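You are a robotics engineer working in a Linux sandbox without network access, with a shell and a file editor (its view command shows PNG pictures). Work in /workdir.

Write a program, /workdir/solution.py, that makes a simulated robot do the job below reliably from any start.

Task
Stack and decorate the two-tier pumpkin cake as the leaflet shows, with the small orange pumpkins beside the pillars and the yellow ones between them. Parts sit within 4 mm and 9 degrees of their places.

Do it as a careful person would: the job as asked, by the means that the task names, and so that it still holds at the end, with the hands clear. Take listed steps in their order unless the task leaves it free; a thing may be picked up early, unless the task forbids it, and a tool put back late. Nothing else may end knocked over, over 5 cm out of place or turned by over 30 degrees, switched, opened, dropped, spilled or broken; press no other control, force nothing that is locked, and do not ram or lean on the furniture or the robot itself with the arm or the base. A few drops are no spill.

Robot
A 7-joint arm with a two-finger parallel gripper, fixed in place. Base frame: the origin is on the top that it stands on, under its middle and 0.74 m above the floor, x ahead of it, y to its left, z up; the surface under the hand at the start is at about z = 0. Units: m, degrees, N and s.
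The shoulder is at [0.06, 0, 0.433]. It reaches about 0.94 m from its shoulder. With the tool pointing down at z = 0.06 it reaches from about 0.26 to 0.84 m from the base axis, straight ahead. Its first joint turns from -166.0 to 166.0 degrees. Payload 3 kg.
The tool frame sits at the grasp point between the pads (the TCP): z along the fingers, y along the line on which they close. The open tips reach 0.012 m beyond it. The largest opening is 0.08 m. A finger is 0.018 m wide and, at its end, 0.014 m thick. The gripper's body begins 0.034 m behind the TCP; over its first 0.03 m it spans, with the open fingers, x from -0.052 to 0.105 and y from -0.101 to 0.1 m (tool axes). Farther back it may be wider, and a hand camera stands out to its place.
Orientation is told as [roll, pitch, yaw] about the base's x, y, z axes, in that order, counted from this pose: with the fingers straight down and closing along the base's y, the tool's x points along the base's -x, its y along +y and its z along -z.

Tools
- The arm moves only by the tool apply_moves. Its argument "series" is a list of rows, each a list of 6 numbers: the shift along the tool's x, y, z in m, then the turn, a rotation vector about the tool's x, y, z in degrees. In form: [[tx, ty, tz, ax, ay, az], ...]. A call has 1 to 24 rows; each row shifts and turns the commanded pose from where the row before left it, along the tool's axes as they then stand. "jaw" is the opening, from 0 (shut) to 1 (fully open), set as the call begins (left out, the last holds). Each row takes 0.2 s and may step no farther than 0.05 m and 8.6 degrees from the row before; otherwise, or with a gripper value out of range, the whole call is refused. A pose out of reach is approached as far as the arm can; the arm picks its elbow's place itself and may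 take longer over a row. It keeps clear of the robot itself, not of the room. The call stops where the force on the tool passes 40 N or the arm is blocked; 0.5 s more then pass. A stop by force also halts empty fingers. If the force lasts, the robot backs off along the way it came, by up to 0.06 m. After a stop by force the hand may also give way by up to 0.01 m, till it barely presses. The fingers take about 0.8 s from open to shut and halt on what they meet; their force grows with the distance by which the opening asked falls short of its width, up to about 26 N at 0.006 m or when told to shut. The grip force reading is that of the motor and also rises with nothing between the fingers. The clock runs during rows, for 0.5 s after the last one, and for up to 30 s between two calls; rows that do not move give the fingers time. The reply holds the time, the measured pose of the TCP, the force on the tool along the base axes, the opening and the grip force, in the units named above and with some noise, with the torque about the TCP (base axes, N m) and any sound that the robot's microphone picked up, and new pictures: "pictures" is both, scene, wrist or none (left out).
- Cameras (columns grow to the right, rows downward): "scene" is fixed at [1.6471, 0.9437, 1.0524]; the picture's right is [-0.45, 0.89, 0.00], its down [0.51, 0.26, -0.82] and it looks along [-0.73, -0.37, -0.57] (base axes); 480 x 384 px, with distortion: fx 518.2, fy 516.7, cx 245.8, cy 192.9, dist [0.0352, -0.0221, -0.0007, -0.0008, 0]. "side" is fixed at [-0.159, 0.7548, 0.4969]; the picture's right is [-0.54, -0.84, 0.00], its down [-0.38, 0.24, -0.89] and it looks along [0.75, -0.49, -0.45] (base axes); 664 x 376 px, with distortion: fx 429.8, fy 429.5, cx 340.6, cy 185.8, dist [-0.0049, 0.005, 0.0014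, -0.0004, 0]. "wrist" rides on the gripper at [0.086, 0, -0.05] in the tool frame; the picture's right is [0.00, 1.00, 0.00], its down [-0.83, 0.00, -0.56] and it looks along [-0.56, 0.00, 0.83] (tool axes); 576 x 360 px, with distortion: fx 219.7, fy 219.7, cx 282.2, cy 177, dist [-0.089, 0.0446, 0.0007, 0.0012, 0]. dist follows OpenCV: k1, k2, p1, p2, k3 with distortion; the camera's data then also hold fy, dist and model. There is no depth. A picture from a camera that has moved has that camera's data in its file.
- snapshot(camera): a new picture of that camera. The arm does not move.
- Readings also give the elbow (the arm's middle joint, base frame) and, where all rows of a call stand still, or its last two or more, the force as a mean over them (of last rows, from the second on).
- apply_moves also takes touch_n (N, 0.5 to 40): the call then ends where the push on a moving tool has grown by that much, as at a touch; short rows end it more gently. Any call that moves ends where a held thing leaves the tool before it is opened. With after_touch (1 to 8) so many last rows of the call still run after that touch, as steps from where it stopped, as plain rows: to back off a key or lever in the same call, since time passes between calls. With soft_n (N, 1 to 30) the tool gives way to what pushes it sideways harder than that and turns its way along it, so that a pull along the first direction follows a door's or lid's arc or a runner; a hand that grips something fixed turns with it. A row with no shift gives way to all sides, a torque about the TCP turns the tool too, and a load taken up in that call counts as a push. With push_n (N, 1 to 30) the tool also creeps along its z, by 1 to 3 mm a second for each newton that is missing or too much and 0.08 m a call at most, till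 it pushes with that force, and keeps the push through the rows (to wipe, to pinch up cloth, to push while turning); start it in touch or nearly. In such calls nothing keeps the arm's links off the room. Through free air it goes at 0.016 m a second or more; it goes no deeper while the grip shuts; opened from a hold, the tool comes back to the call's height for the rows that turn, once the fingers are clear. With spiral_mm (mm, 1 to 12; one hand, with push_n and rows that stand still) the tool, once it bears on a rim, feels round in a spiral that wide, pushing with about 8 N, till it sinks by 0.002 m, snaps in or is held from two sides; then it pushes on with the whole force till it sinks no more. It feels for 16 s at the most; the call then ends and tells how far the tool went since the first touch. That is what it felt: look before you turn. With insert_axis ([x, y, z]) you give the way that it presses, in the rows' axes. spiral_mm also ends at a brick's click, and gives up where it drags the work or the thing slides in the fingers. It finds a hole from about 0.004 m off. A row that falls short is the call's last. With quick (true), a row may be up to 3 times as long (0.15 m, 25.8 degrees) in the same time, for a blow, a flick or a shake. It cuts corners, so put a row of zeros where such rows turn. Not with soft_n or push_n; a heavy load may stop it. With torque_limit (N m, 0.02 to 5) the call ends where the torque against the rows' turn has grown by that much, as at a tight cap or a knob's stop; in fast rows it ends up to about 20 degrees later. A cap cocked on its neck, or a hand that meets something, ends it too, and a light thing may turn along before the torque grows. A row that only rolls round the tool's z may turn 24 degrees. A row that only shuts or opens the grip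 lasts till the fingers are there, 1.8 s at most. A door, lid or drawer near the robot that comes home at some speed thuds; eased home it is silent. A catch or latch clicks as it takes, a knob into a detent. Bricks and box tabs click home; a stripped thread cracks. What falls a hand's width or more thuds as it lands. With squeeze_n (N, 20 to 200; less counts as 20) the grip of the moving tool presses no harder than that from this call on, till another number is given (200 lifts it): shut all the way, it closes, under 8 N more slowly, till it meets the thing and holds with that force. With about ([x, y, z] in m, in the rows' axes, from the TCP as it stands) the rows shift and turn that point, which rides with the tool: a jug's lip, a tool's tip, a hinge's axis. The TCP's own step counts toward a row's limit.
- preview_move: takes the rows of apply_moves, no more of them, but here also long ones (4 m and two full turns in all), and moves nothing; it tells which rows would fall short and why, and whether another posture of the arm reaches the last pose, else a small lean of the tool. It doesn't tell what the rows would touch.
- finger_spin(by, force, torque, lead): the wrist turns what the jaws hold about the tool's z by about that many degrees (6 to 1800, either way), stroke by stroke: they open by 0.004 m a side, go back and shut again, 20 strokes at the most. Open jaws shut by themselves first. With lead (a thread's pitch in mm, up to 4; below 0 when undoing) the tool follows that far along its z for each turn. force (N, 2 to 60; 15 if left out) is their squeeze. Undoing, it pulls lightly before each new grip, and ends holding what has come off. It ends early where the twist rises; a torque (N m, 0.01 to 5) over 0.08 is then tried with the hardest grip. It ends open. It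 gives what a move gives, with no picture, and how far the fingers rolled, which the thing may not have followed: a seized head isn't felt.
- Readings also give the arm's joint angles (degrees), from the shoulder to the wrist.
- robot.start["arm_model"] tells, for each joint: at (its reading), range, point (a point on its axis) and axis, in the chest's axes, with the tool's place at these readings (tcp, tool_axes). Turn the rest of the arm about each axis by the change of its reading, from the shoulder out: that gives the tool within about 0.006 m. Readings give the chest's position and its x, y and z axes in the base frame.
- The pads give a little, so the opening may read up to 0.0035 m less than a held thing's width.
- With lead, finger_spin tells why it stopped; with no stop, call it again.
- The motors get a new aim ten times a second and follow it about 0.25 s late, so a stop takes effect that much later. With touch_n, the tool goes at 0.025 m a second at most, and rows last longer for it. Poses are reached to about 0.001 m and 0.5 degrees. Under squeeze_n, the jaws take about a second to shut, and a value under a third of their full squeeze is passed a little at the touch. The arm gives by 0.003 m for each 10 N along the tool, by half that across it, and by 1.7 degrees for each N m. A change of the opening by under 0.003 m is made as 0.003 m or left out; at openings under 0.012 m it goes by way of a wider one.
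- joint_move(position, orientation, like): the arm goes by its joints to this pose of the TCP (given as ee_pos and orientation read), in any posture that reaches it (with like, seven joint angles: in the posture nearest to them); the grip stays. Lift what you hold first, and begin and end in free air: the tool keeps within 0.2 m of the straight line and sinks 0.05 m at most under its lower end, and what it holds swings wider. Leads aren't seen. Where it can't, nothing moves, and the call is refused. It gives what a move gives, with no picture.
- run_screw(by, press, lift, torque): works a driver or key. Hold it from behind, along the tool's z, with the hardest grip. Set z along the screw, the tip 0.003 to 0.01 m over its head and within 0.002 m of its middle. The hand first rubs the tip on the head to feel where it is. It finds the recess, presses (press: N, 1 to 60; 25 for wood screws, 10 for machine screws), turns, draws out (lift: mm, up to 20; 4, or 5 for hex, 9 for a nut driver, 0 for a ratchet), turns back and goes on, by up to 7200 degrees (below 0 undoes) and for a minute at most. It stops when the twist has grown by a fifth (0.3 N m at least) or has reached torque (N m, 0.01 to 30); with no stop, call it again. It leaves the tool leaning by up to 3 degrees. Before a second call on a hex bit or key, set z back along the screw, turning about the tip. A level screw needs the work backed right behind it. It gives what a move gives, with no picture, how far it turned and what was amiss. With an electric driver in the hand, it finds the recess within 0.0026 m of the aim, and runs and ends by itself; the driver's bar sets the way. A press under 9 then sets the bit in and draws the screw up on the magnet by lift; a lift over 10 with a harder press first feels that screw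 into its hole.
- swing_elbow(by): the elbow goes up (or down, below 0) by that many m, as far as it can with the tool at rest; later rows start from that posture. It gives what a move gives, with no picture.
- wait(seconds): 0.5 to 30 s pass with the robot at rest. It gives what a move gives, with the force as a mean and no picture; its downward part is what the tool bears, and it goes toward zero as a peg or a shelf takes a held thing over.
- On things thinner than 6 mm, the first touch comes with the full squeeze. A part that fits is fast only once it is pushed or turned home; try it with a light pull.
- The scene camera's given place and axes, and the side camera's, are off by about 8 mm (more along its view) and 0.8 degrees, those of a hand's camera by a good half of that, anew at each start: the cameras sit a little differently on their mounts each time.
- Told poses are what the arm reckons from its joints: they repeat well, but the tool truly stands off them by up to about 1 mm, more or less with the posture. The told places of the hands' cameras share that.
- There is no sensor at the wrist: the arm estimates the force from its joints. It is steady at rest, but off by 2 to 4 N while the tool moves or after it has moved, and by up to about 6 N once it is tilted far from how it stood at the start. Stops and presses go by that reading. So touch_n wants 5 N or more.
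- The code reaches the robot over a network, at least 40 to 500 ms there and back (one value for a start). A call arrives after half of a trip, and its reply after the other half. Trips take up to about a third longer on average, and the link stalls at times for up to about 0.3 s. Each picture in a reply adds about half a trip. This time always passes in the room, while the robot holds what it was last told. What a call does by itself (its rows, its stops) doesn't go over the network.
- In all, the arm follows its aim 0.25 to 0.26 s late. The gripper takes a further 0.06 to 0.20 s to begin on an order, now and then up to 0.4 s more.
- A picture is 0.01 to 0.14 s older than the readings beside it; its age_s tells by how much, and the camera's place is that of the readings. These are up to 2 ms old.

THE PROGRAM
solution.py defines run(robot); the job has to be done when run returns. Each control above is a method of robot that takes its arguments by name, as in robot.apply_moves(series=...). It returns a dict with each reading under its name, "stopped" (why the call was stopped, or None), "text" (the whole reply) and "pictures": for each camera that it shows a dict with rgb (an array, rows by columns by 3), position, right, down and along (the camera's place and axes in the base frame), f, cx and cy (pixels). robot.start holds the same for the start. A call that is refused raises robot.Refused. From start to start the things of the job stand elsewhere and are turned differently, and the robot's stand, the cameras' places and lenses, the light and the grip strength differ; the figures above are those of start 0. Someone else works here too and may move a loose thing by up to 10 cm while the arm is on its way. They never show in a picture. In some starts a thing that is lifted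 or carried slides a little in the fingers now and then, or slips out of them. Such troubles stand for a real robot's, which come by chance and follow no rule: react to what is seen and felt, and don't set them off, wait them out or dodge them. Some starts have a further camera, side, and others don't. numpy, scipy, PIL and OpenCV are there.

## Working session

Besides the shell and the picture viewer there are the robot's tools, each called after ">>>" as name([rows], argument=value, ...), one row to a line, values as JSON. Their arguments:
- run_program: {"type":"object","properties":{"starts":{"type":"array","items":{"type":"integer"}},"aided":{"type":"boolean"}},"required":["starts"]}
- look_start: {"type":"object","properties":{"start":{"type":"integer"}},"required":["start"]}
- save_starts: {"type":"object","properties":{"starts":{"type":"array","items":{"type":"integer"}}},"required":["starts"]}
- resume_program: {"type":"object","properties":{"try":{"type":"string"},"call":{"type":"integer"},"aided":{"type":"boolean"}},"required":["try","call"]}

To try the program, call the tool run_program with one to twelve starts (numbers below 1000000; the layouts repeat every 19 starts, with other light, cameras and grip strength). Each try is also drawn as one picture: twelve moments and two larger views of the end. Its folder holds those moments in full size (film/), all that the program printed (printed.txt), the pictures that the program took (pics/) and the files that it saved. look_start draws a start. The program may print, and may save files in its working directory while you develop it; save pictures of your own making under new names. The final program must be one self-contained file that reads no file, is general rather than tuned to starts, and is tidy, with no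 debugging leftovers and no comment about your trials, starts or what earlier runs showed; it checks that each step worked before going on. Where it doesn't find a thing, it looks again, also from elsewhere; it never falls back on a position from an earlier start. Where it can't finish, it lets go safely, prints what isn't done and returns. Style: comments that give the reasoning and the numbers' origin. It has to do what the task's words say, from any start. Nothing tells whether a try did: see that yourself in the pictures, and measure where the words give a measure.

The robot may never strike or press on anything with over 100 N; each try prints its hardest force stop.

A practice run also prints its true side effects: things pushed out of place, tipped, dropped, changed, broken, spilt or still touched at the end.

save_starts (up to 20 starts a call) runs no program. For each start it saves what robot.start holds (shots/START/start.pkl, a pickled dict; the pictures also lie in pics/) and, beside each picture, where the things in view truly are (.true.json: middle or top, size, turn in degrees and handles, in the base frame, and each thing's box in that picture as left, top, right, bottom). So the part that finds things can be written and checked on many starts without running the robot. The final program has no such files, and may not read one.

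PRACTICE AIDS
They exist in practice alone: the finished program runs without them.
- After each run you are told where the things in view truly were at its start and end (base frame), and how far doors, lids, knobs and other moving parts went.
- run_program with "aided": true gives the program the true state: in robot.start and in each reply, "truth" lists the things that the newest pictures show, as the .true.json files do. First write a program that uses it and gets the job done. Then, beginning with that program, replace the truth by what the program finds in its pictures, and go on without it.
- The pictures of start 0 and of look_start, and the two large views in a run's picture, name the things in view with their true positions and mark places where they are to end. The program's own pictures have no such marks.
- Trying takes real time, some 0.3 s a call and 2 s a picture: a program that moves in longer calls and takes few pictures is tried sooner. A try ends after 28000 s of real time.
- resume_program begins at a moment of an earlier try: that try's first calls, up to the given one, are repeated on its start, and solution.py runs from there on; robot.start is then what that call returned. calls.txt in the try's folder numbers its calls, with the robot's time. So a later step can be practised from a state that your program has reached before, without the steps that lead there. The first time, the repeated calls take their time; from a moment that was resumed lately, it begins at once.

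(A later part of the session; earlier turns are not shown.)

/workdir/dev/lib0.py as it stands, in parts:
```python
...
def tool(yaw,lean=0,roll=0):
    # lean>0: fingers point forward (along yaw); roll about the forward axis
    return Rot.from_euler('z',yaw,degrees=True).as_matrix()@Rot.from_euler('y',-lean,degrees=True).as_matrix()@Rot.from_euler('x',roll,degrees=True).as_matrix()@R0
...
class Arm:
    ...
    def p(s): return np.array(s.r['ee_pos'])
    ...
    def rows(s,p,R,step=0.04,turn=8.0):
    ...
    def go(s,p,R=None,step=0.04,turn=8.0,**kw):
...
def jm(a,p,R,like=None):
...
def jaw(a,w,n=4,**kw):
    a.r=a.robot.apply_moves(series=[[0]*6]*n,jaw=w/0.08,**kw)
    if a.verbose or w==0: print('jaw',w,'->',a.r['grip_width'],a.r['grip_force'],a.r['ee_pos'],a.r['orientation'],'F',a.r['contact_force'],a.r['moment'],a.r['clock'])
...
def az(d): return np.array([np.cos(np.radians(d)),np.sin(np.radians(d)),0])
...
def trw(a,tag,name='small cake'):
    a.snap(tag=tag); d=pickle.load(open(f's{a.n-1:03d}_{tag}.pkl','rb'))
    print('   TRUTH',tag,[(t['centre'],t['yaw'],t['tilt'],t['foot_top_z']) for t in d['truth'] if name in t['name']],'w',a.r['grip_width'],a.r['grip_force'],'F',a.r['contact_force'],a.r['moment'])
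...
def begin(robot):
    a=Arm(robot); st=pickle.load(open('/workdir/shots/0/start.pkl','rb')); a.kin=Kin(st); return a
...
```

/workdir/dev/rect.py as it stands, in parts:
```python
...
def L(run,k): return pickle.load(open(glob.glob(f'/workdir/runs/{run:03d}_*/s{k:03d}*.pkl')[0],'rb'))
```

>>> resume_program(try="006_start0", call=149, aided=true)

```text
start 0: the program ran to its end; ended at 224 s after 30 calls; force stops 0; side effects: none; picture: runs/061_start0/film.png
truly, at the start (base frame, m): cake pillar middle [0.684, 0.355, 0.07], turned -177.0 degrees; cake pillar middle [0.749, 0.358, 0.07], turned -177.0 degrees; cake pillar middle [0.814, 0.362, 0.07], turned -177.0 degrees; small sugar pumpkin middle [0.262, 0.37, 0.036], turned -178.0 degrees; small sugar pumpkin middle [0.198, 0.368, 0.036], turned -178.0 degrees; small sugar pumpkin middle [0.2, 0.303, 0.036], turned -178.0 degrees; small sugar pumpkin middle [0.265, 0.305, 0.036], turned -178.0 degrees; small sugar pumpkin middle [0.133, 0.365, 0.036], turned -178.0 degrees; small sugar pumpkin middle [0.135, 0.3, 0.036], turned -178.0 degrees; small cake tier middle [0.757, 0.209, 0.073], turned -177.0 degrees; large sugar pumpkin middle [0.244, 0.21, 0.041], turned -178.0 degrees; cinnamon stick middle [0.159, 0.206, 0.032], turned -178.0 degrees; cake leaflet middle [0.465, -0.025, 0.133], turned 180.0 degrees; large cake tier middle [0.465, 0.255, 0.039], turned -180.0 degrees
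truly, at the end (base frame, m): cake pillar middle [0.504, 0.278, 0.07], turned -177.0 degrees; cake pillar middle [0.464, 0.21, 0.07], turned -176.0 degrees; cake pillar middle [0.426, 0.278, 0.07], turned -175.0 degrees; small sugar pumpkin middle [0.262, 0.37, 0.036], turned -178.0 degrees; small sugar pumpkin middle [0.198, 0.368, 0.036], turned -178.0 degrees; small sugar pumpkin middle [0.2, 0.303, 0.036], turned -178.0 degrees; small sugar pumpkin middle [0.265, 0.305, 0.036], turned -178.0 degrees; small sugar pumpkin middle [0.133, 0.365, 0.036], turned -178.0 degrees; small sugar pumpkin middle [0.135, 0.3, 0.036], turned -178.0 degrees; small cake tier middle [0.465, 0.256, 0.148], turned 180.0 degrees; large sugar pumpkin middle [0.244, 0.21, 0.041], turned -178.0 degrees; cinnamon stick middle [0.159, 0.206, 0.032], turned -178.0 degrees; large cake tier middle [0.465, 0.255, 0.039], turned 180.0 degrees; decoration board middle [0.202, 0.258, 0.017], turned -178.0 degrees; cake leaflet middle [0.465, -0.025, 0.133], turned 180.0 degrees; tier board middle [0.755, 0.243, 0.026], turned -177.0 degrees
jm [0.7199 0.2583 0.2123] err [ 0.4 -0.6  0.6] deg [ 0.1  0.1 -0.1] like [  31.   48.    3.   87.  -73.   69. -138.] q [31.6, 48.3, 2.4, 87.5, -72.5, 68.4, -138.6] fk err [-0.2 -0.1 -0.2] F [0.8, -4.3, -2.2] t 172.1 None
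tip2     shift  -1.6 side -0.6 z  56.2 tilt 7 yaw -177.0 tip r  36.2 w 0.0799 f 0.6 err [ 0.2  0.6 -0.7] []
shut     shift  -4.2 side -0.2 z  56.3 tilt 20 yaw -175.0 tip r  38.6 w 0.0439 f 8.2 err [ 0.1  0.5 -0.5] []
lift30   shift  -8.9 side  0.2 z  92.5 tilt 13 yaw -176.0 tip r  38.3 w 0.0439 f 8.1 err [-0.4  0.2 -0.1] []
up       shift  -9.2 side  0.2 z 191.5 tilt 12 yaw -176.0 tip r  38.3 w 0.0439 f 8.3 err [ 0.2  0.2 -0.7] []
up       shift  -8.9 side  0.2 z 191.5 tilt 13 yaw -176.0 tip r  38.0 w 0.0439 f 8.4 err [ 0.2  0.3 -0.7] []
in hand [-0.00060899 -0.02275     0.05036957]
[-0.02511775 -0.02275     0.08810974]
jm [0.4429 0.2901 0.2418] err [0.3 0.4 0.2] deg [ 0.1 -0.1  0.1] like [  58.   30.    1.  121.  -61.   89. -116.] q [56.7, 30.0, 2.4, 120.6, -61.1, 89.8, -115.7] fk err [-0.5 -0.5 -0.5] F [0.6, -4.5, -4.9] t 210.8 None
over     shift   0.3 side -1.2 z 202.8 tilt 16 yaw -180.0 tip r  38.1 w 0.0439 f 8.2 err [0.3 0.4 0.2] []
away     shift   0.8 side -0.5 z 127.0 tilt 0 yaw 180.0 tip r  88.7 w 0.0799 f 0.1 err [ 0.1  0.4 -0.2] []
```

```bash
cd /workdir; (cat dev/lib0.py dev/plan0.py; echo "DRAG=0; W=0.039; RR=0.045"; cat dev/tier_t.py) > solution.py
```

```text
(no output)
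```

>>> resume_program(try="006_start0", call=149, aided=true)

```text
start 0: the program ran to its end; ended at 224 s after 30 calls; force stops 0; side effects: none; picture: runs/062_start0/film.png
truly, at the start (base frame, m): cake pillar middle [0.684, 0.355, 0.07], turned -177.0 degrees; cake pillar middle [0.749, 0.358, 0.07], turned -177.0 degrees; cake pillar middle [0.814, 0.362, 0.07], turned -177.0 degrees; small sugar pumpkin middle [0.262, 0.37, 0.036], turned -178.0 degrees; small sugar pumpkin middle [0.198, 0.368, 0.036], turned -178.0 degrees; small sugar pumpkin middle [0.2, 0.303, 0.036], turned -178.0 degrees; small sugar pumpkin middle [0.265, 0.305, 0.036], turned -178.0 degrees; small sugar pumpkin middle [0.133, 0.365, 0.036], turned -178.0 degrees; small sugar pumpkin middle [0.135, 0.3, 0.036], turned -178.0 degrees; small cake tier middle [0.757, 0.209, 0.073], turned -177.0 degrees; large sugar pumpkin middle [0.244, 0.21, 0.041], turned -178.0 degrees; cinnamon stick middle [0.159, 0.206, 0.032], turned -178.0 degrees; cake leaflet middle [0.465, -0.025, 0.133], turned 180.0 degrees; large cake tier middle [0.465, 0.255, 0.039], turned -180.0 degrees
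truly, at the end (base frame, m): cake pillar middle [0.504, 0.278, 0.07], turned -177.0 degrees; cake pillar middle [0.465, 0.21, 0.07], turned -176.0 degrees; cake pillar middle [0.426, 0.277, 0.07], turned -175.0 degrees; small sugar pumpkin middle [0.262, 0.37, 0.036], turned -178.0 degrees; small sugar pumpkin middle [0.198, 0.368, 0.036], turned -178.0 degrees; small sugar pumpkin middle [0.2, 0.303, 0.036], turned -178.0 degrees; small sugar pumpkin middle [0.265, 0.305, 0.036], turned -178.0 degrees; small sugar pumpkin middle [0.133, 0.365, 0.036], turned -178.0 degrees; small sugar pumpkin middle [0.135, 0.3, 0.036], turned -178.0 degrees; small cake tier middle [0.465, 0.256, 0.146], turned 180.0 degrees; large sugar pumpkin middle [0.244, 0.21, 0.041], turned -178.0 degrees; cinnamon stick middle [0.159, 0.206, 0.032], turned -178.0 degrees; large cake tier middle [0.465, 0.255, 0.039], turned 180.0 degrees; decoration board middle [0.202, 0.258, 0.017], turned -178.0 degrees; cake leaflet middle [0.465, -0.025, 0.133], turned 180.0 degrees; tier board middle [0.757, 0.241, 0.026], turned -177.0 degrees
jm [0.7199 0.2583 0.2123] err [-0.2 -0.3  0.1] deg [ 0.2  0.2 -0.2] like [  31.   48.    3.   87.  -73.   69. -138.] q [31.4, 48.3, 2.7, 87.5, -72.5, 68.5, -138.6] fk err [-0.1 -0.  -0. ] F [1.2, -4.6, -1.6] t 172.1 None
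go [0.7442 0.226  0.0826] err mm [-1.   1.7  0.1] deg [ 0.2  0.2 -0. ] F [-0.6, 0.0, -0.3] M [0.02, 0.5, -0.1] w 0.0799 0.8 q [  30   66    0   76  -75   63 -134] t 179.2 None []
go [0.7437 0.2266 0.0852] err mm [-1.   2.  -0.2] deg [0.4 0.1 0.2] F [-1.5, -0.6, -1.7] M [0.04, 0.29, -0.03] w 0.0799 0.3 q [  31   66   -1   76  -76   64 -133] t 180.3 None []
tip2     shift  -4.9 side -0.4 z  56.2 tilt 8 yaw -177.0 tip r  32.4 w 0.0799 f 0.7 err [ 0.3  0.4 -0.6] []
shut     shift  -7.8 side  0.0 z  57.3 tilt 20 yaw -175.0 tip r  34.9 w 0.041 f 8.6 err [ 0.3  0.3 -0.6] []
lift30   shift -12.5 side  0.4 z  92.5 tilt 13 yaw -176.0 tip r  33.9 w 0.041 f 8.7 err [ 0.1 -0.9  0.2] []
up       shift -12.5 side  0.4 z 192.5 tilt 13 yaw -176.0 tip r  34.2 w 0.041 f 8.4 err [-0.3 -0.6 -0.4] []
up       shift -12.5 side  0.4 z 192.5 tilt 13 yaw -176.0 tip r  34.2 w 0.041 f 8.6 err [-0.2 -0.5 -0.3] []
in hand [-2.81164705e-05 -2.13000000e-02  4.65510596e-02]
[-0.02453687 -0.0213      0.08429124]
jm [0.4442 0.287  0.2394] err [-0.   0.7  0.2] deg [ 0.   0.1 -0. ] like [  58.   30.    1.  121.  -61.   89. -116.] q [56.2, 30.1, 2.5, 120.7, -61.3, 89.6, -115.7] fk err [ 0.4 -0.4  0.4] F [2.2, -6.2, -4.5] t 211.2 None
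over     shift   0.8 side -0.3 z 200.8 tilt 16 yaw -180.0 tip r  34.7 w 0.041 f 8.2 err [-0.   0.7  0.2] []
away     shift   0.8 side -0.5 z 125.0 tilt 0 yaw 180.0 tip r  84.9 w 0.0799 f 0.2 err [-0.2 -0.5  0. ] []
```

```bash
cd /workdir; (cat dev/lib0.py dev/plan0.py; echo "DRAG=0; W=0.0445; RR=0.050"; cat dev/tier_t.py) > solution.py
```

```text
(no output)
```

>>> resume_program(try="006_start0", call=149, aided=true)

```text
start 0: the program ran to its end; ended at 223 s after 30 calls; force stops 0; side effects: cake upper broken; picture: runs/063_start0/film.png
truly, at the start (base frame, m): cake pillar middle [0.684, 0.355, 0.07], turned -177.0 degrees; cake pillar middle [0.749, 0.358, 0.07], turned -177.0 degrees; cake pillar middle [0.814, 0.362, 0.07], turned -177.0 degrees; small sugar pumpkin middle [0.262, 0.37, 0.036], turned -178.0 degrees; small sugar pumpkin middle [0.198, 0.368, 0.036], turned -178.0 degrees; small sugar pumpkin middle [0.2, 0.303, 0.036], turned -178.0 degrees; small sugar pumpkin middle [0.265, 0.305, 0.036], turned -178.0 degrees; small sugar pumpkin middle [0.133, 0.365, 0.036], turned -178.0 degrees; small sugar pumpkin middle [0.135, 0.3, 0.036], turned -178.0 degrees; small cake tier middle [0.757, 0.209, 0.073], turned -177.0 degrees; large sugar pumpkin middle [0.244, 0.21, 0.041], turned -178.0 degrees; cinnamon stick middle [0.159, 0.206, 0.032], turned -178.0 degrees; cake leaflet middle [0.465, -0.025, 0.133], turned 180.0 degrees; large cake tier middle [0.465, 0.255, 0.039], turned -180.0 degrees
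truly, at the end (base frame, m): cake pillar middle [0.504, 0.278, 0.07], turned -177.0 degrees; cake pillar middle [0.464, 0.21, 0.07], turned -177.0 degrees; cake pillar middle [0.426, 0.277, 0.07], turned -175.0 degrees; small sugar pumpkin middle [0.262, 0.37, 0.036], turned -178.0 degrees; small sugar pumpkin middle [0.198, 0.368, 0.036], turned -178.0 degrees; small sugar pumpkin middle [0.2, 0.303, 0.036], turned -178.0 degrees; small sugar pumpkin middle [0.265, 0.305, 0.036], turned -178.0 degrees; small sugar pumpkin middle [0.133, 0.365, 0.036], turned -178.0 degrees; small sugar pumpkin middle [0.135, 0.3, 0.036], turned -178.0 degrees; small cake tier middle [0.791, 0.159, 0.059], turned -178.0 degrees; large sugar pumpkin middle [0.244, 0.21, 0.041], turned -178.0 degrees; cinnamon stick middle [0.159, 0.206, 0.032], turned -178.0 degrees; large cake tier middle [0.465, 0.255, 0.039], turned 180.0 degrees; decoration board middle [0.202, 0.258, 0.017], turned -178.0 degrees; cake leaflet middle [0.465, -0.025, 0.133], turned 180.0 degrees; tier board middle [0.755, 0.243, 0.026], turned -177.0 degrees
jm [0.7199 0.2583 0.2123] err [-0.2 -0.3  0.1] deg [ 0.2  0.2 -0.2] like [  31.   48.    3.   87.  -73.   69. -138.] q [31.4, 48.3, 2.7, 87.5, -72.5, 68.5, -138.6] fk err [-0.1 -0.  -0. ] F [1.2, -4.6, -1.6] t 172.1 None
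tip2     shift  -2.1 side  0.0 z  56.2 tilt 8 yaw -177.0 tip r  34.4 w 0.0799 f 0.1 err [-0.2 -0.2  0. ] []
shut     shift  -5.8 side  1.0 z  56.3 tilt 20 yaw -176.0 tip r  38.1 w 0.0454 f 2.6 err [-0.4  0.1 -0.6] []
go [0.7376 0.2348 0.1052] err mm [-0.7  0.4 -3.7] deg [ 2.1  1.3 -0.2] F [0.9, -6.0, -2.0] M [0.12, -0.01, -0.02] w 0.0446 0.6 q [  36   68   -4   74  -78   72 -130] t 187.2 stopped in row 2: the held thing left the tool; the commanded pose is now the measured one []
lift30   shift -50.9 side  2.9 z  40.3 tilt 27 yaw -178.0 tip r  87.9 w 0.0446 f 0.2 err [-0.3  0.2 -0.2] []
up       shift -50.9 side  2.9 z  40.3 tilt 27 yaw -178.0 tip r 108.4 w 0.0446 f 0.1 err [-0.2  0.   0.1] []
up       shift -50.9 side  2.9 z  40.3 tilt 27 yaw -178.0 tip r 108.1 w 0.0446 f 0.1 err [-0.1  0.   0.2] []
in hand [-0.00348537 -0.0231      0.12561782]
[-0.02929631 -0.0231      0.16247966]
jm [0.4024 0.3505 0.2614] err [-0.2  0.   0.4] deg [0.2 0.  0.2] like [  64.   31.    3.  115.  -56.   95. -118.] q [62.7, 30.7, 4.3, 115.3, -57.0, 95.1, -117.6] fk err [-0.5 -0.4 -0.1] F [0.4, -4.9, -1.2] t 210.7 None
over     shift -256.1 side -212.0 z  40.3 tilt 27 yaw -178.0 tip r 404.3 w 0.0446 f 0.0 err [-0.2  0.   0.4] []
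away     shift -256.1 side -212.0 z  40.3 tilt 27 yaw -178.0 tip r 434.0 w 0.0799 f 0.1 err [ 0.3 -0.1 -0.4] []
```

```bash
cd /workdir; cat dev/lib0.py dev/plan0.py > solution.py; cat >> solution.py <<'EOF'
def probe(a,t,R,dzs):
    out=[]
    for dz in dzs:
        a.r=a.robot.apply_moves(series=a.rows(t+dz*Z,R,step=0.004)+[[0]*6]*2); a.cmd=(t+dz*Z,R)
        F=a.r['contact_force']; out.append(f"{dz*1e3:.0f}:{(a.p[2]-a.cmd[0][2])*1e3:.1f}/{F[2]}")
        if F[2]>6.5: break
    return ' '.join(out)+str(F)
def run(robot):
    a=begin(robot); K=np.array([0.465,0.255,0])
    a.go(a.p+[0,0,0.06]); a.go([0.5,0.25,0.33])
    R=tool(25,25); g=np.array([0.684,0.355,0.118])
    jm(a,g+[-0.01,0,0.08],R); a.go(g-0.035*R[:,2],R,jaw=0.5); a.go(g,R,step=0.01); jaw(a,0); a.go(g+0.03*Z,R,step=0.005); a.go(g+0.13*Z,R,step=0.02); trw(a,'held','pillar')
    t=K+0.045*az(30)+0.118*Z; jm(a,t+0.11*Z,R)
    for r,d in ((0,0),(2,25),(2,205),(2,115),(2,295),(3.5,25),(3.5,205),(3.5,115),(3.5,295)):
        d=az(d)*r/1e3; a.go(t+d+0.07*Z,R,step=0.01); print(np.round(d*1e3,1),probe(a,t+d,R,(0.067,0.066,0.065,0.064,0.063,0.062,0.06,0.055))); a.go(t+d+0.072*Z,R,step=0.005)
    trw(a,'end','pillar')
    a.go(t+0.07*Z,R); print(probe(a,t,R,(0.066,0.064,0.06,0.04,0.02,0.005,0.002,0,-0.001,-0.002)))
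EOF
```

```text
(no output)
```

>>> run_program(starts=[0], aided=true)

```text
start 0: the program ran to its end; ended at 131 s after 100 calls; force stops 0; side effects: cake bottom broken; cake pillar is still touched; picture: runs/064_start0/film.png
truly, at the start (base frame, m): cake pillar middle [0.684, 0.355, 0.07], turned -177.0 degrees; cake pillar middle [0.749, 0.358, 0.07], turned -177.0 degrees; cake pillar middle [0.814, 0.362, 0.07], turned -177.0 degrees; small sugar pumpkin middle [0.262, 0.37, 0.036], turned -178.0 degrees; small sugar pumpkin middle [0.198, 0.368, 0.036], turned -178.0 degrees; small sugar pumpkin middle [0.2, 0.303, 0.036], turned -178.0 degrees; small sugar pumpkin middle [0.265, 0.305, 0.036], turned -178.0 degrees; small sugar pumpkin middle [0.133, 0.365, 0.036], turned -178.0 degrees; small sugar pumpkin middle [0.135, 0.3, 0.036], turned -178.0 degrees; small cake tier middle [0.757, 0.209, 0.073], turned -177.0 degrees; large sugar pumpkin middle [0.244, 0.21, 0.041], turned -178.0 degrees; cinnamon stick middle [0.159, 0.206, 0.032], turned -178.0 degrees; cake leaflet middle [0.465, -0.025, 0.133], turned 180.0 degrees; large cake tier middle [0.465, 0.255, 0.039], turned -180.0 degrees
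truly, at the end (base frame, m): cake pillar middle [0.502, 0.275, 0.116], turned -178.0 degrees; cake pillar middle [0.749, 0.358, 0.07], turned -177.0 degrees; cake pillar middle [0.814, 0.362, 0.07], turned -177.0 degrees; small sugar pumpkin middle [0.262, 0.37, 0.036], turned -178.0 degrees; small sugar pumpkin middle [0.198, 0.368, 0.036], turned -178.0 degrees; small sugar pumpkin middle [0.2, 0.303, 0.036], turned -178.0 degrees; small sugar pumpkin middle [0.265, 0.305, 0.036], turned -178.0 degrees; small sugar pumpkin middle [0.133, 0.365, 0.036], turned -178.0 degrees; small sugar pumpkin middle [0.135, 0.3, 0.036], turned -178.0 degrees; small cake tier middle [0.757, 0.209, 0.073], turned -177.0 degrees; large sugar pumpkin middle [0.244, 0.21, 0.041], turned -178.0 degrees; cinnamon stick middle [0.159, 0.206, 0.032], turned -178.0 degrees; large cake tier middle [0.464, 0.255, 0.029], turned 180.0 degrees; tier board middle [0.755, 0.243, 0.026], turned -177.0 degrees; cake leaflet middle [0.465, -0.025, 0.133], turned 180.0 degrees; decoration board middle [0.202, 0.258, 0.017], turned -178.0 degrees
jm [0.674 0.355 0.198] err [-0.5  0.2  0. ] deg [0.  0.1 0.2] like [ 33.  39.  -3. 108.  -3.   8.   9.] q [32.6, 39.2, -2.9, 107.7, -3.4, 8.3, 8.8] fk err [ 0.5 -0.4  0.6] F [0.9, -0.6, 2.0] t 5.9 None
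jaw 0 -> 0.0148 25.9 [0.6838, 0.3548, 0.1187] [0.1, -25.0, 25.1] F [0.9, -0.2, 1.9] [0.02, 0.16, 0.05] 10.4
   TRUTH held [([0.685, 0.355, 0.199], -177.0, 0, [0.141, 0.257]), ([0.749, 0.358, 0.07], -177.0, 0, [0.012, 0.127]), ([0.814, 0.362, 0.07], -177.0, 0, [0.012, 0.127])] w 0.0148 25.9 F [0.7, 0.0, 0.6] [0.08, 0.11, 0.01]
jm [0.504  0.2775 0.228 ] err [0.1 0.4 0.6] deg [-0.3 -0.   0.2] like [ 49.  15. -15. 147.   4.  -7.   6.] q [49.6, 15.1, -15.9, 147.2, 2.9, -6.3, 6.9] fk err [ 0.2 -0.1 -0.1] F [2.1, -1.1, 0.6] t 16.3 None
[0. 0. 0.] 67:0.0/1.8 66:0.1/1.5 65:0.1/1.8 64:0.0/1.6 63:-0.2/1.4 62:-0.3/0.9 60:-0.2/1.1 55:-0.3/2.3[0.8, -1.2, 2.3]
[1.8 0.8 0. ] 67:0.4/0.6 66:0.5/1.4 65:0.4/0.9 64:0.7/2.1 63:0.3/1.0 62:0.6/1.7 60:0.4/0.9 55:-0.3/0.5[-0.4, -0.4, 0.5]
[-1.8 -0.8  0. ] 67:0.7/0.4 66:0.5/0.6 65:0.8/1.8 64:1.0/6.8[-0.2, -1.6, 6.8]
[-0.8  1.8  0. ] 67:0.1/0.7 66:0.2/1.2 65:0.4/1.8 64:0.8/4.5 63:1.0/2.1 62:0.8/1.9 60:1.6/3.1 55:2.5/6.1[1.0, -1.0, 6.1]
[ 0.8 -1.8  0. ] 67:0.7/1.0 66:0.7/1.2 65:1.1/4.4 64:1.3/1.7 63:0.9/5.0 62:1.1/6.6[-2.1, -2.0, 6.6]
[3.2 1.5 0. ] 67:0.6/0.4 66:0.7/0.6 65:0.4/0.4 64:0.5/0.8 63:0.3/0.7 62:0.5/0.5 60:0.5/0.5 55:0.1/1.4[0.9, -1.6, 1.4]
[-3.2 -1.5  0. ] 67:0.4/0.8 66:0.6/1.1 65:0.6/1.8 64:0.6/1.8 63:1.0/2.2 62:1.2/2.1 60:1.2/3.9 55:3.2/6.2[0.5, -1.6, 6.2]
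[-1.5  3.2  0. ] 67:0.8/0.0 66:0.4/0.1 65:0.6/0.5 64:0.8/1.5 63:1.4/0.5 62:1.9/-0.3 60:1.1/2.6 55:2.6/5.7[0.5, -1.1, 5.7]
[ 1.5 -3.2  0. ] 67:0.6/0.5 66:0.7/0.3 65:1.8/0.4 64:1.0/1.2 63:1.3/1.8 62:1.5/1.5 60:2.2/2.5 55:2.9/5.8[0.0, -1.2, 5.8]
   TRUTH end [([0.504, 0.272, 0.142], -177.0, 3, [0.084, 0.2]), ([0.749, 0.358, 0.07], -177.0, 0, [0.012, 0.127]), ([0.814, 0.362, 0.07], -177.0, 0, [0.012, 0.127])] w 0.0148 25.8 F [0.7, 0.7, -0.2] [-0.01, 0.23, -0.22]
66:1.4/0.9 64:1.5/0.7 60:2.1/2.9 40:6.2/9.1[2.2, 1.0, 9.1]
```

```bash
cd /workdir; ls runs/057_start0/pics | head; cat runs/057_start0/pics/*.json | head -c 700; df -h . | tail -1; du -sh runs; cd dev; python -c "
from rect import *
a=L(57,0)['rgb']; f=sorted(glob.glob('../runs/057_start0/pics/*wrist.png')); print([np.abs(cv2.imread(x)[...,::-1].astype(int)-a).max() for x in f[-8:]])
print(np.round(np.stack([L(57,0)[k] for k in ('right','down','along')])@L(57,0)['R'],4),(L(57,0)['position']-L(57,0)['ee_pos'])@L(57,0)['R'])
"
```

```text
247_side.json
247_side.png
252_wrist.json
252_wrist.png
255_wrist.json
255_wrist.png
261_wrist.json
261_wrist.png
269_wrist.json
269_wrist.png
{"position": [-0.159, 0.7548, 0.4969], "right": [-0.5429, -0.8398, 0.0], "down": [-0.3762, 0.2432, -0.894], "along": [0.7508, -0.4854, -0.448], "f": 429.8, "cx": 340.6, "cy": 185.8, "fy": 429.5, "dist": [-0.0049, 0.005, 0.0014, -0.0004, 0], "model": "radial", "age_s": 0.108}{"position": [0.1931, 0.1594, 0.1862], "right": [-0.7061, 0.7082, -0.0001], "down": [0.6688, 0.6669, 0.3284], "along": [0.2327, 0.2318, -0.9446], "f": 219.7, "cx": 282.2, "cy": 177.0, "fy": 219.7, "dist": [-0.089, 0.0446, 0.0007, 0.0012, 0], "model": "radial", "age_s": 0.131}{"position": [0.1935, 0.1598, 0.1263], "right": [-0.7062, 0.708, -0.0001], "down": [0.6687, 0.6669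, 0.3291], "along": [0.233, 0.2323, -0.9443], "f": /dev/vda        252G  2.5G   79G   3% /
961M	runs
[np.int64(0), np.int64(227), np.int64(247), np.int64(245), np.int64(233), np.int64(232), np.int64(229)]
[[ 2.0000e-04  1.0001e+00  2.0000e-04]
 [-8.2630e-01  3.0000e-04 -5.6310e-01]
 [-5.6320e-01 -1.0000e-04  8.2640e-01]] [ 0.08750602 -0.00012489 -0.04961745]
```

```bash
mkdir -p /workdir/src; cd /workdir/src; cat > p1_arm.py <<'EOF'
"""Stacks and decorates the two-tier pumpkin cake, in the leaflet's order.

Lengths are in m, angles in degrees, forces in N; places are in the base frame, table at z = 0.
Sizes of the kit and of the hand are fixed; every place is found anew in the pictures.
"""
import itertools
from collections import namedtuple

import cv2
import numpy as np
from scipy.ndimage import gaussian_filter1d, map_coordinates
from scipy.optimize import least_squares
from scipy.spatial.transform import Rotation

UP = np.array([0.0, 0.0, 1.0])
FINGERS_DOWN = np.diag([-1.0, 1.0, -1.0])   # the tool's axes at orientation [0, 0, 0]
FULL_OPENING = 0.08


class Trouble(Exception):
    """A step did not work; the caller looks again and retries, or gives up."""


# ---------------------------------------------------------------------------------- geometry

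def heading(azimuth):
    return np.array([np.cos(np.radians(azimuth)), np.sin(np.radians(azimuth)), 0.0])


def azimuth_of(v):
    return np.degrees(np.arctan2(v[1], v[0]))


def wrap(angle, period=360.0):
    return (angle + period / 2) % period - period / 2


def at_height(point, z):
    return np.array([point[0], point[1], z])


def apart(a, b):
    """Distance seen from above."""
    return np.hypot(a[0] - b[0], a[1] - b[1])


def unit(v):
    return v / np.linalg.norm(v, axis=-1, keepdims=True)


def turned(axis, angle):
    return Rotation.from_euler(axis, angle, degrees=True).as_matrix()


def leaning(yaw, lean):
    """Tool axes with level jaws and the fingers tipped by `lean` from straight down toward `yaw`."""
    return turned('z', yaw) @ turned('y', -lean) @ FINGERS_DOWN


def sideways(azimuth, pitch):
    """Tool axes with one finger above the other, coming from `azimuth`, `pitch` below level."""
    out, s, c = heading(azimuth), np.sin(np.radians(pitch)), np.cos(np.radians(pitch))
    y, z = c * UP - s * out, -c * out - s * UP
    return np.stack([np.cross(y, z), y, z], axis=1)


# --------------------------------------------------------------------------------------- arm

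class Kinematics:
    """The arm as robot.start describes it; used to pick postures and to check their paths."""

    def __init__(self, start):
        model, axes = start['arm_model'], np.array(start['chest axes']).T
        origin = np.array(start['chest position'])
        self.q0 = np.array(model['at'])
        self.low, self.high = np.array(model['range']).T
        self.points = np.array(model['point']) @ axes.T + origin
        self.axes = unit(np.array(model['axis']) @ axes.T)
        self.tcp = axes @ model['tcp'] + origin
        self.tool = Rotation.from_matrix(axes @ np.array(model['tool_axes']).T).as_matrix()

    def forward(self, q):
        """The tool's place and axes, and each joint's point and axis."""
        turns = Rotation.from_rotvec(self.axes * np.radians(q - self.q0)[:, None]).as_matrix()
        R, shift = np.eye(3), np.zeros(3)
        points, axes = np.empty((7, 3)), np.empty((7, 3))
        for i in range(7):
            points[i], axes[i] = R @ self.points[i] + shift, R @ self.axes[i]
            R = R @ turns[i]
            shift = points[i] - R @ self.points[i]
        return R @ self.tcp + shift, R @ self.tool, points, axes

    def inverse(self, p, R, seed):
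        """Damped least squares; the spare joint keeps the elbow up and the joints off their ends."""
        q = np.array(seed, float)
        for i in range(60):
            place, tool, points, axes = self.forward(q)
            error = np.r_[p - place, 0.3 * Rotation.from_matrix(R @ tool.T).as_rotvec()]
            if i > 14 and np.linalg.norm(error) < 2e-4:
                return q
            jacobian = np.vstack([np.cross(axes, place - points).T, 0.3 * axes.T])
            inverse = jacobian.T @ np.linalg.inv(jacobian @ jacobian.T + 1e-4 * np.eye(6))
            wish = 0.5 * (np.exp((self.low - q) / 8) - np.exp((q - self.high) / 8))
            wish[2] -= 0.8 * np.radians(q[2])
            change = inverse @ error + (i < 14) * (wish - inverse @ (jacobian @ wish))
            change *= min(1.0, 0.3 / (np.abs(change).max() + 1e-9))
            q = np.clip(q + np.degrees(change), self.low + 1, self.high - 1)
        return None

    def seeds(self, p, R):
        """First guesses: the arm turned toward the point, the wrist straight or bent either way."""
        toward = azimuth_of(p - self.points[0])
        if abs(R[2, 1]) > 0.7:
            return [np.array([toward + 15, 45, 0, 100, -70, 80, -125])]
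        roll = (toward - azimuth_of(R[:, 1]) + 90 + 225) % 360 - 225
        return [np.array([toward, 20, 0, 125, 0, 45, roll])]

    def margin(self, q):
        return min((q - self.low).min(), (self.high - q).min())


class Arm:
    """The robot's calls, with poses in the base frame."""

    def __init__(self, robot):
        self.robot, self.reply = robot, robot.start
        self.aim = self.p, self.R       # the commanded pose, from which the rows count
        self.trim = np.zeros(3)         # what has to be added to an aim for the tool to get there

    p = property(lambda self: np.array(self.reply['ee_pos']))
    R = property(lambda self: turned('xyz', self.reply['orientation']) @ FINGERS_DOWN)
    q = property(lambda self: np.array(self.reply['joint angles']))
    force = property(lambda self: np.array(self.reply['contact_force']))
    width = property(lambda self: self.reply['grip_width'])
    squeeze = property(lambda self: self.reply['grip_force'])

    def _rows(self, p, R, step, turn):
        p0, R0 = self.aim
        spin = Rotation.from_matrix(R0.T @ R).as_rotvec()
        count = max(1, int(np.ceil(max(np.linalg.norm(p - p0) / step,
                                       np.degrees(np.linalg.norm(spin)) / turn))))
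        frames = [R0 @ Rotation.from_rotvec(spin * i / count).as_matrix() for i in range(count)]
        return [np.r_[frame.T @ (p - p0) / count, np.degrees(spin) / count].tolist() for frame in frames]

    def move(self, p, R, step=0.02, turn=6.0, rest=0, **options):
        """Goes straight to the pose, `step` per 0.2 s; returns why it was stopped, or None."""
        rows = self._rows(p + self.trim, R, step, turn) + [[0.0] * 6] * rest
        for first in range(0, len(rows), 24):
            self.reply = self.robot.apply_moves(series=rows[first:first + 24], **options)
            if self.reply['stopped']:
                self.aim, self.trim = (self.p, self.R), np.zeros(3)
                return self.reply['stopped']
        self.aim = p + self.trim, R
        return None

    def align(self, p, R, point=np.zeros(3)):
        """Goes to the pose and takes out what `point` (tool axes) is still off by, if over 0.4 mm."""
        stopped = self.move(p, R, step=0.006)
        for _ in range(2):
            error = p + R @ point - (self.p + self.R @ point)
            if stopped or np.linalg.norm(error) < 0.0004:
                break
            self.trim = self.trim + np.clip(error, -0.005, 0.005)
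            stopped = self.move(p, R)
        return stopped

    def swing(self, p, R, q):
        """Goes by the joints to the pose, in the posture nearest to q."""
        angles = Rotation.from_matrix(R @ FINGERS_DOWN).as_euler('xyz', degrees=True)
        self.reply = self.robot.joint_move(position=p.tolist(), orientation=angles.tolist(), like=q.tolist())
        self.aim = (self.p, self.R) if self.reply['stopped'] else (p, R)
        self.trim = np.zeros(3)
        return self.reply['stopped']

    def stay(self, rows=1, **options):
        self.reply = self.robot.apply_moves(series=[[0.0] * 6] * rows, **options)
        if self.reply['stopped']:
            self.aim, self.trim = (self.p, self.R), np.zeros(3)

    def jaws(self, opening):
        self.stay(3, jaw=float(np.clip(opening / FULL_OPENING, 0, 1)))

    def picture(self):
        """A still row first: a picture is up to 0.14 s older than the pose that comes with it."""
        self.stay(pictures='wrist')
        return self.reply['pictures']['wrist']

EOF
cat > p2_plan.py <<'EOF'

# ---------------------------------------------------------------------------- keeping clear

def shell(low, high, radius=0.0, pitch=0.012):
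    """Balls (x, y, z, radius) over the faces of a box."""
    ticks = [np.linspace(a, b, int(np.ceil((b - a) / pitch)) + 1) for a, b in zip(low, high)]
    grid = np.stack(np.meshgrid(*ticks), axis=-1).reshape(-1, 3)
    grid = grid[(np.isclose(grid, low) | np.isclose(grid, high)).any(axis=1)]
    return np.c_[grid, np.full(len(grid), radius)]


# The hand in the tool's axes, from the robot's data and its pictures.
HAND = np.vstack([
    shell([-0.012, -0.092, -0.094], [0.012, 0.092, -0.046], 0.010, 0.016),      # body, front
    shell([-0.020, -0.092, -0.094], [0.020, 0.092, -0.070], 0.011, 0.020),      # body, back
    shell([-0.048, -0.016, -0.075], [-0.030, 0.016, -0.039], 0.004, 0.018),     # box opposite the camera
    shell([0.030, -0.004, -0.076], [0.074, 0.004, -0.054], 0.005),              # camera's bracket
    shell([0.076, -0.013, -0.078], [0.104, 0.013, -0.042], 0.004, 0.014),       # camera
    [[0, 0, z, 0.047] for z in (-0.125, -0.15, -0.18, -0.21, -0.245)],          # flange and wrist
    [[-0.035, -0.035, -0.127, 0.026], [-0.05, -0.05, -0.125, 0.026]],           # the wrist's bump
    [[0, y, -0.112, 0.012] for y in (0.05, 0.07, 0.09)]])                       # cable
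FINGER = np.vstack([shell([-0.008, 0.001, -0.006], [0.008, 0.013, 0.011], 0.001, 0.006),
                    shell([-0.0085, 0.009, -0.018], [0.0085, 0.017, -0.012], 0.002, 0.009),
                    shell([-0.0085, 0.012, -0.034], [0.0085, 0.024, -0.025], 0.002, 0.009)])

# The black plate that carries the robot overhangs the table; its post stands at the back left.
STAND = (np.array([-0.022, 0.0475, 0.0845]), np.eye(3), np.array([0.168, 0.1675, 0.0155]))
STAND_POST = (-0.15, 0.17, 0.04, 0.0, 1.0)


def hand_balls(opening):
    finger = FINGER + [0, opening / 2, 0, 0]
    return np.vstack([HAND, finger, finger * [1, -1, 1, 1]])


def posed(balls, p, R):
    return np.c_[balls[:, :3] @ R.T + p, balls[:, 3]]


def forearm_balls(points, axes):
    """The wrist joints, the plate along the forearm's side and the forearm."""
    wrist, along, side = points[4], axes[4], axes[5]
    balls = [(0, 0, 0.055), (0, 0.04, 0.056), (0, 0.078, 0.055), (0.05, 0.09, 0.04), (0.1, 0.08, 0.04),
             (0.15, 0.06, 0.045), (0.19, 0.02, 0.06), (0.24, 0, 0.06), (0.3, 0, 0.06)]
    return np.array([[*(wrist - back * along + out * side), r] for back, out, r in balls]
                    + [[*(wrist + 0.045 * unit(points[6] - wrist)), 0.055]])


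class Obstacles:
    """Upright drums (x, y, radius, bottom, top) and boxes (middle, axes, half sizes) over a floor."""

    def __init__(self, drums=(), boxes=(), floor=0.0):
        self.drums = np.array([STAND_POST, *drums], float)
        self.boxes, self.floor = [STAND, *boxes], floor

    def gap(self, balls):
        x, y, z, r = balls.T[:, :, None]
        cx, cy, radius, bottom, top = self.drums.T
        side, above = np.hypot(x - cx, y - cy) - radius, np.maximum(z - top, bottom - z)
        gaps = [(np.hypot(side.clip(0), above.clip(0)) + np.maximum(side, above).clip(None, 0) - r).min(),
                (z - r).min() - self.floor]
        for middle, axes, half in self.boxes:
            out = np.abs((balls[:, :3] - middle) @ axes) - half
            gaps.append((np.linalg.norm(out.clip(0), axis=1) + out.max(axis=1).clip(None, 0) - r[:, 0]).min())
        return min(gaps)


# One way of doing something: the tool's poses on it and the balls that ride with the tool at each.
Way = namedtuple('Way', 'cost poses balls note q', defaults=(None, None))


class Planner:
    """Chooses among ways by their room to spare, and finds joint paths between them."""

    AMPLE = 0.012       # more room than this is no better: places are known to a few mm

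    def __init__(self, arm):
        self.arm, self.kin = arm, Kinematics(arm.robot.start)

    def sound(self, q):
        """The room behind the robot is unseen, so the elbow stays over the base or ahead of it."""
        return q is not None and self.kin.margin(q) > 4 and q[1] > -10 and abs(q[2]) < 35

    def posture(self, p, R, seed=None):
        for start in self.kin.seeds(p, R) if seed is None else [seed]:
            q = self.kin.inverse(p, R, start)
            if self.sound(q):
                return q
        return None

    def arm_gap(self, q, obstacles):
        return obstacles.gap(forearm_balls(*self.kin.forward(q)[2:]))

    def best(self, ways, obstacles, least=0.001):
        """The cheapest way in reach, with its first posture; None if there is none."""
        ranked = []
        for way in ways:
            gap = self.AMPLE
            for (p, R), balls in zip(way.poses, way.balls):
                gap = min(gap, obstacles.gap(posed(balls, p, R)))
                if gap < least:
                    break
            else:
                ranked.append(way._replace(cost=way.cost + 2 * (1 - gap / self.AMPLE) ** 2))
        best = None
        for way in sorted(ranked, key=lambda w: w.cost):
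            if best and way.cost >= best.cost:
                break
            postures = []
            for p, R in way.poses:
                q = self.posture(p, R, postures[-1] if postures else None)
                if q is None or self.arm_gap(q, obstacles) < least + 0.003:
                    break
                postures.append(q)
            else:
                cramped = max(0.0, 1 - min(map(self.kin.margin, postures)) / 20)
                room = min(self.arm_gap(q, obstacles) for q in postures)
                cost = (way.cost + 0.5 * cramped ** 2 + 2 * max(0.0, 1 - room / (2 * self.AMPLE)) ** 2
                        + np.abs(postures[0] - self.arm.q).max() / 1500 + abs(postures[0][2]) / 150)
                if not best or cost < best.cost:
                    best = way._replace(cost=cost, q=postures[0])
        return best

    def gap_at(self, q, balls, obstacles):
        p, R, points, axes = self.kin.forward(q)
        return obstacles.gap(np.vstack([posed(balls, p, R), forearm_balls(points, axes)]))

    def leg_is_free(self, qa, qb, balls, obstacles):
        """Joints move evenly; 20 mm of room is asked for, or nearly as much as the ends have."""
        need = min(0.02, min(self.gap_at(q, balls, obstacles) for q in (qa, qb)) - 0.002)
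        steps = np.linspace(qa, qb, int(np.abs(qb - qa).max() / 3) + 6)
        return all(self.gap_at(q, balls, obstacles) >= need for q in steps[1:-1])

    def route(self, p, R, q, balls, obstacles):
        """Stops on the way to a pose: direct if free, else over ever higher points above both ends."""
        arm = self.arm

        def raised(place, tool, posture, z):
            if z < place[2] + 0.01:
                return []
            for out in (0.0, 0.05, 0.1, -0.05):
                via = at_height(place + out * heading(azimuth_of(place)), z)
                lifted = self.posture(via, tool, posture)
                if lifted is not None and self.gap_at(lifted, balls, obstacles) > 0.015:
                    return [(via, tool, lifted)]
            return []

        top = max(arm.p[2], p[2])
        for z in (0.0, top, top + 0.04, top + 0.08, top + 0.13, top + 0.19):
            stops = raised(arm.p, arm.R, arm.q, z) + raised(p, R, q, z) + [(p, R, q)]
            postures = [arm.q] + [stop[2] for stop in stops]
            if all(self.leg_is_free(a, b, balls, obstacles) for a, b in zip(postures, postures[1:])):
                return stops
        raise Trouble('no free path for the arm')

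    def swing(self, p, R, q, splits=2):
        """A joint move that the robot refuses as too wide is made in halves."""
        try:
            return self.arm.swing(p, R, q)
        except self.arm.robot.Refused as refusal:
            if not splits:
                raise Trouble(f'the arm refused a move ({refusal})')
        half = (self.arm.q + q) / 2
        return self.swing(*self.kin.forward(half)[:2], half, splits - 1) or self.swing(p, R, q, splits - 1)

    def travel(self, way, obstacles, balls=None):
        """Goes to the way's first pose; returns why it was stopped, or None."""
        balls = way.balls[0] if balls is None else balls
        for p, R, q in self.route(*way.poses[0], way.q, balls, obstacles):
            stopped = self.swing(p, R, q)
            if stopped:
                return stopped
        return None

EOF
```

```text
(no output)
```

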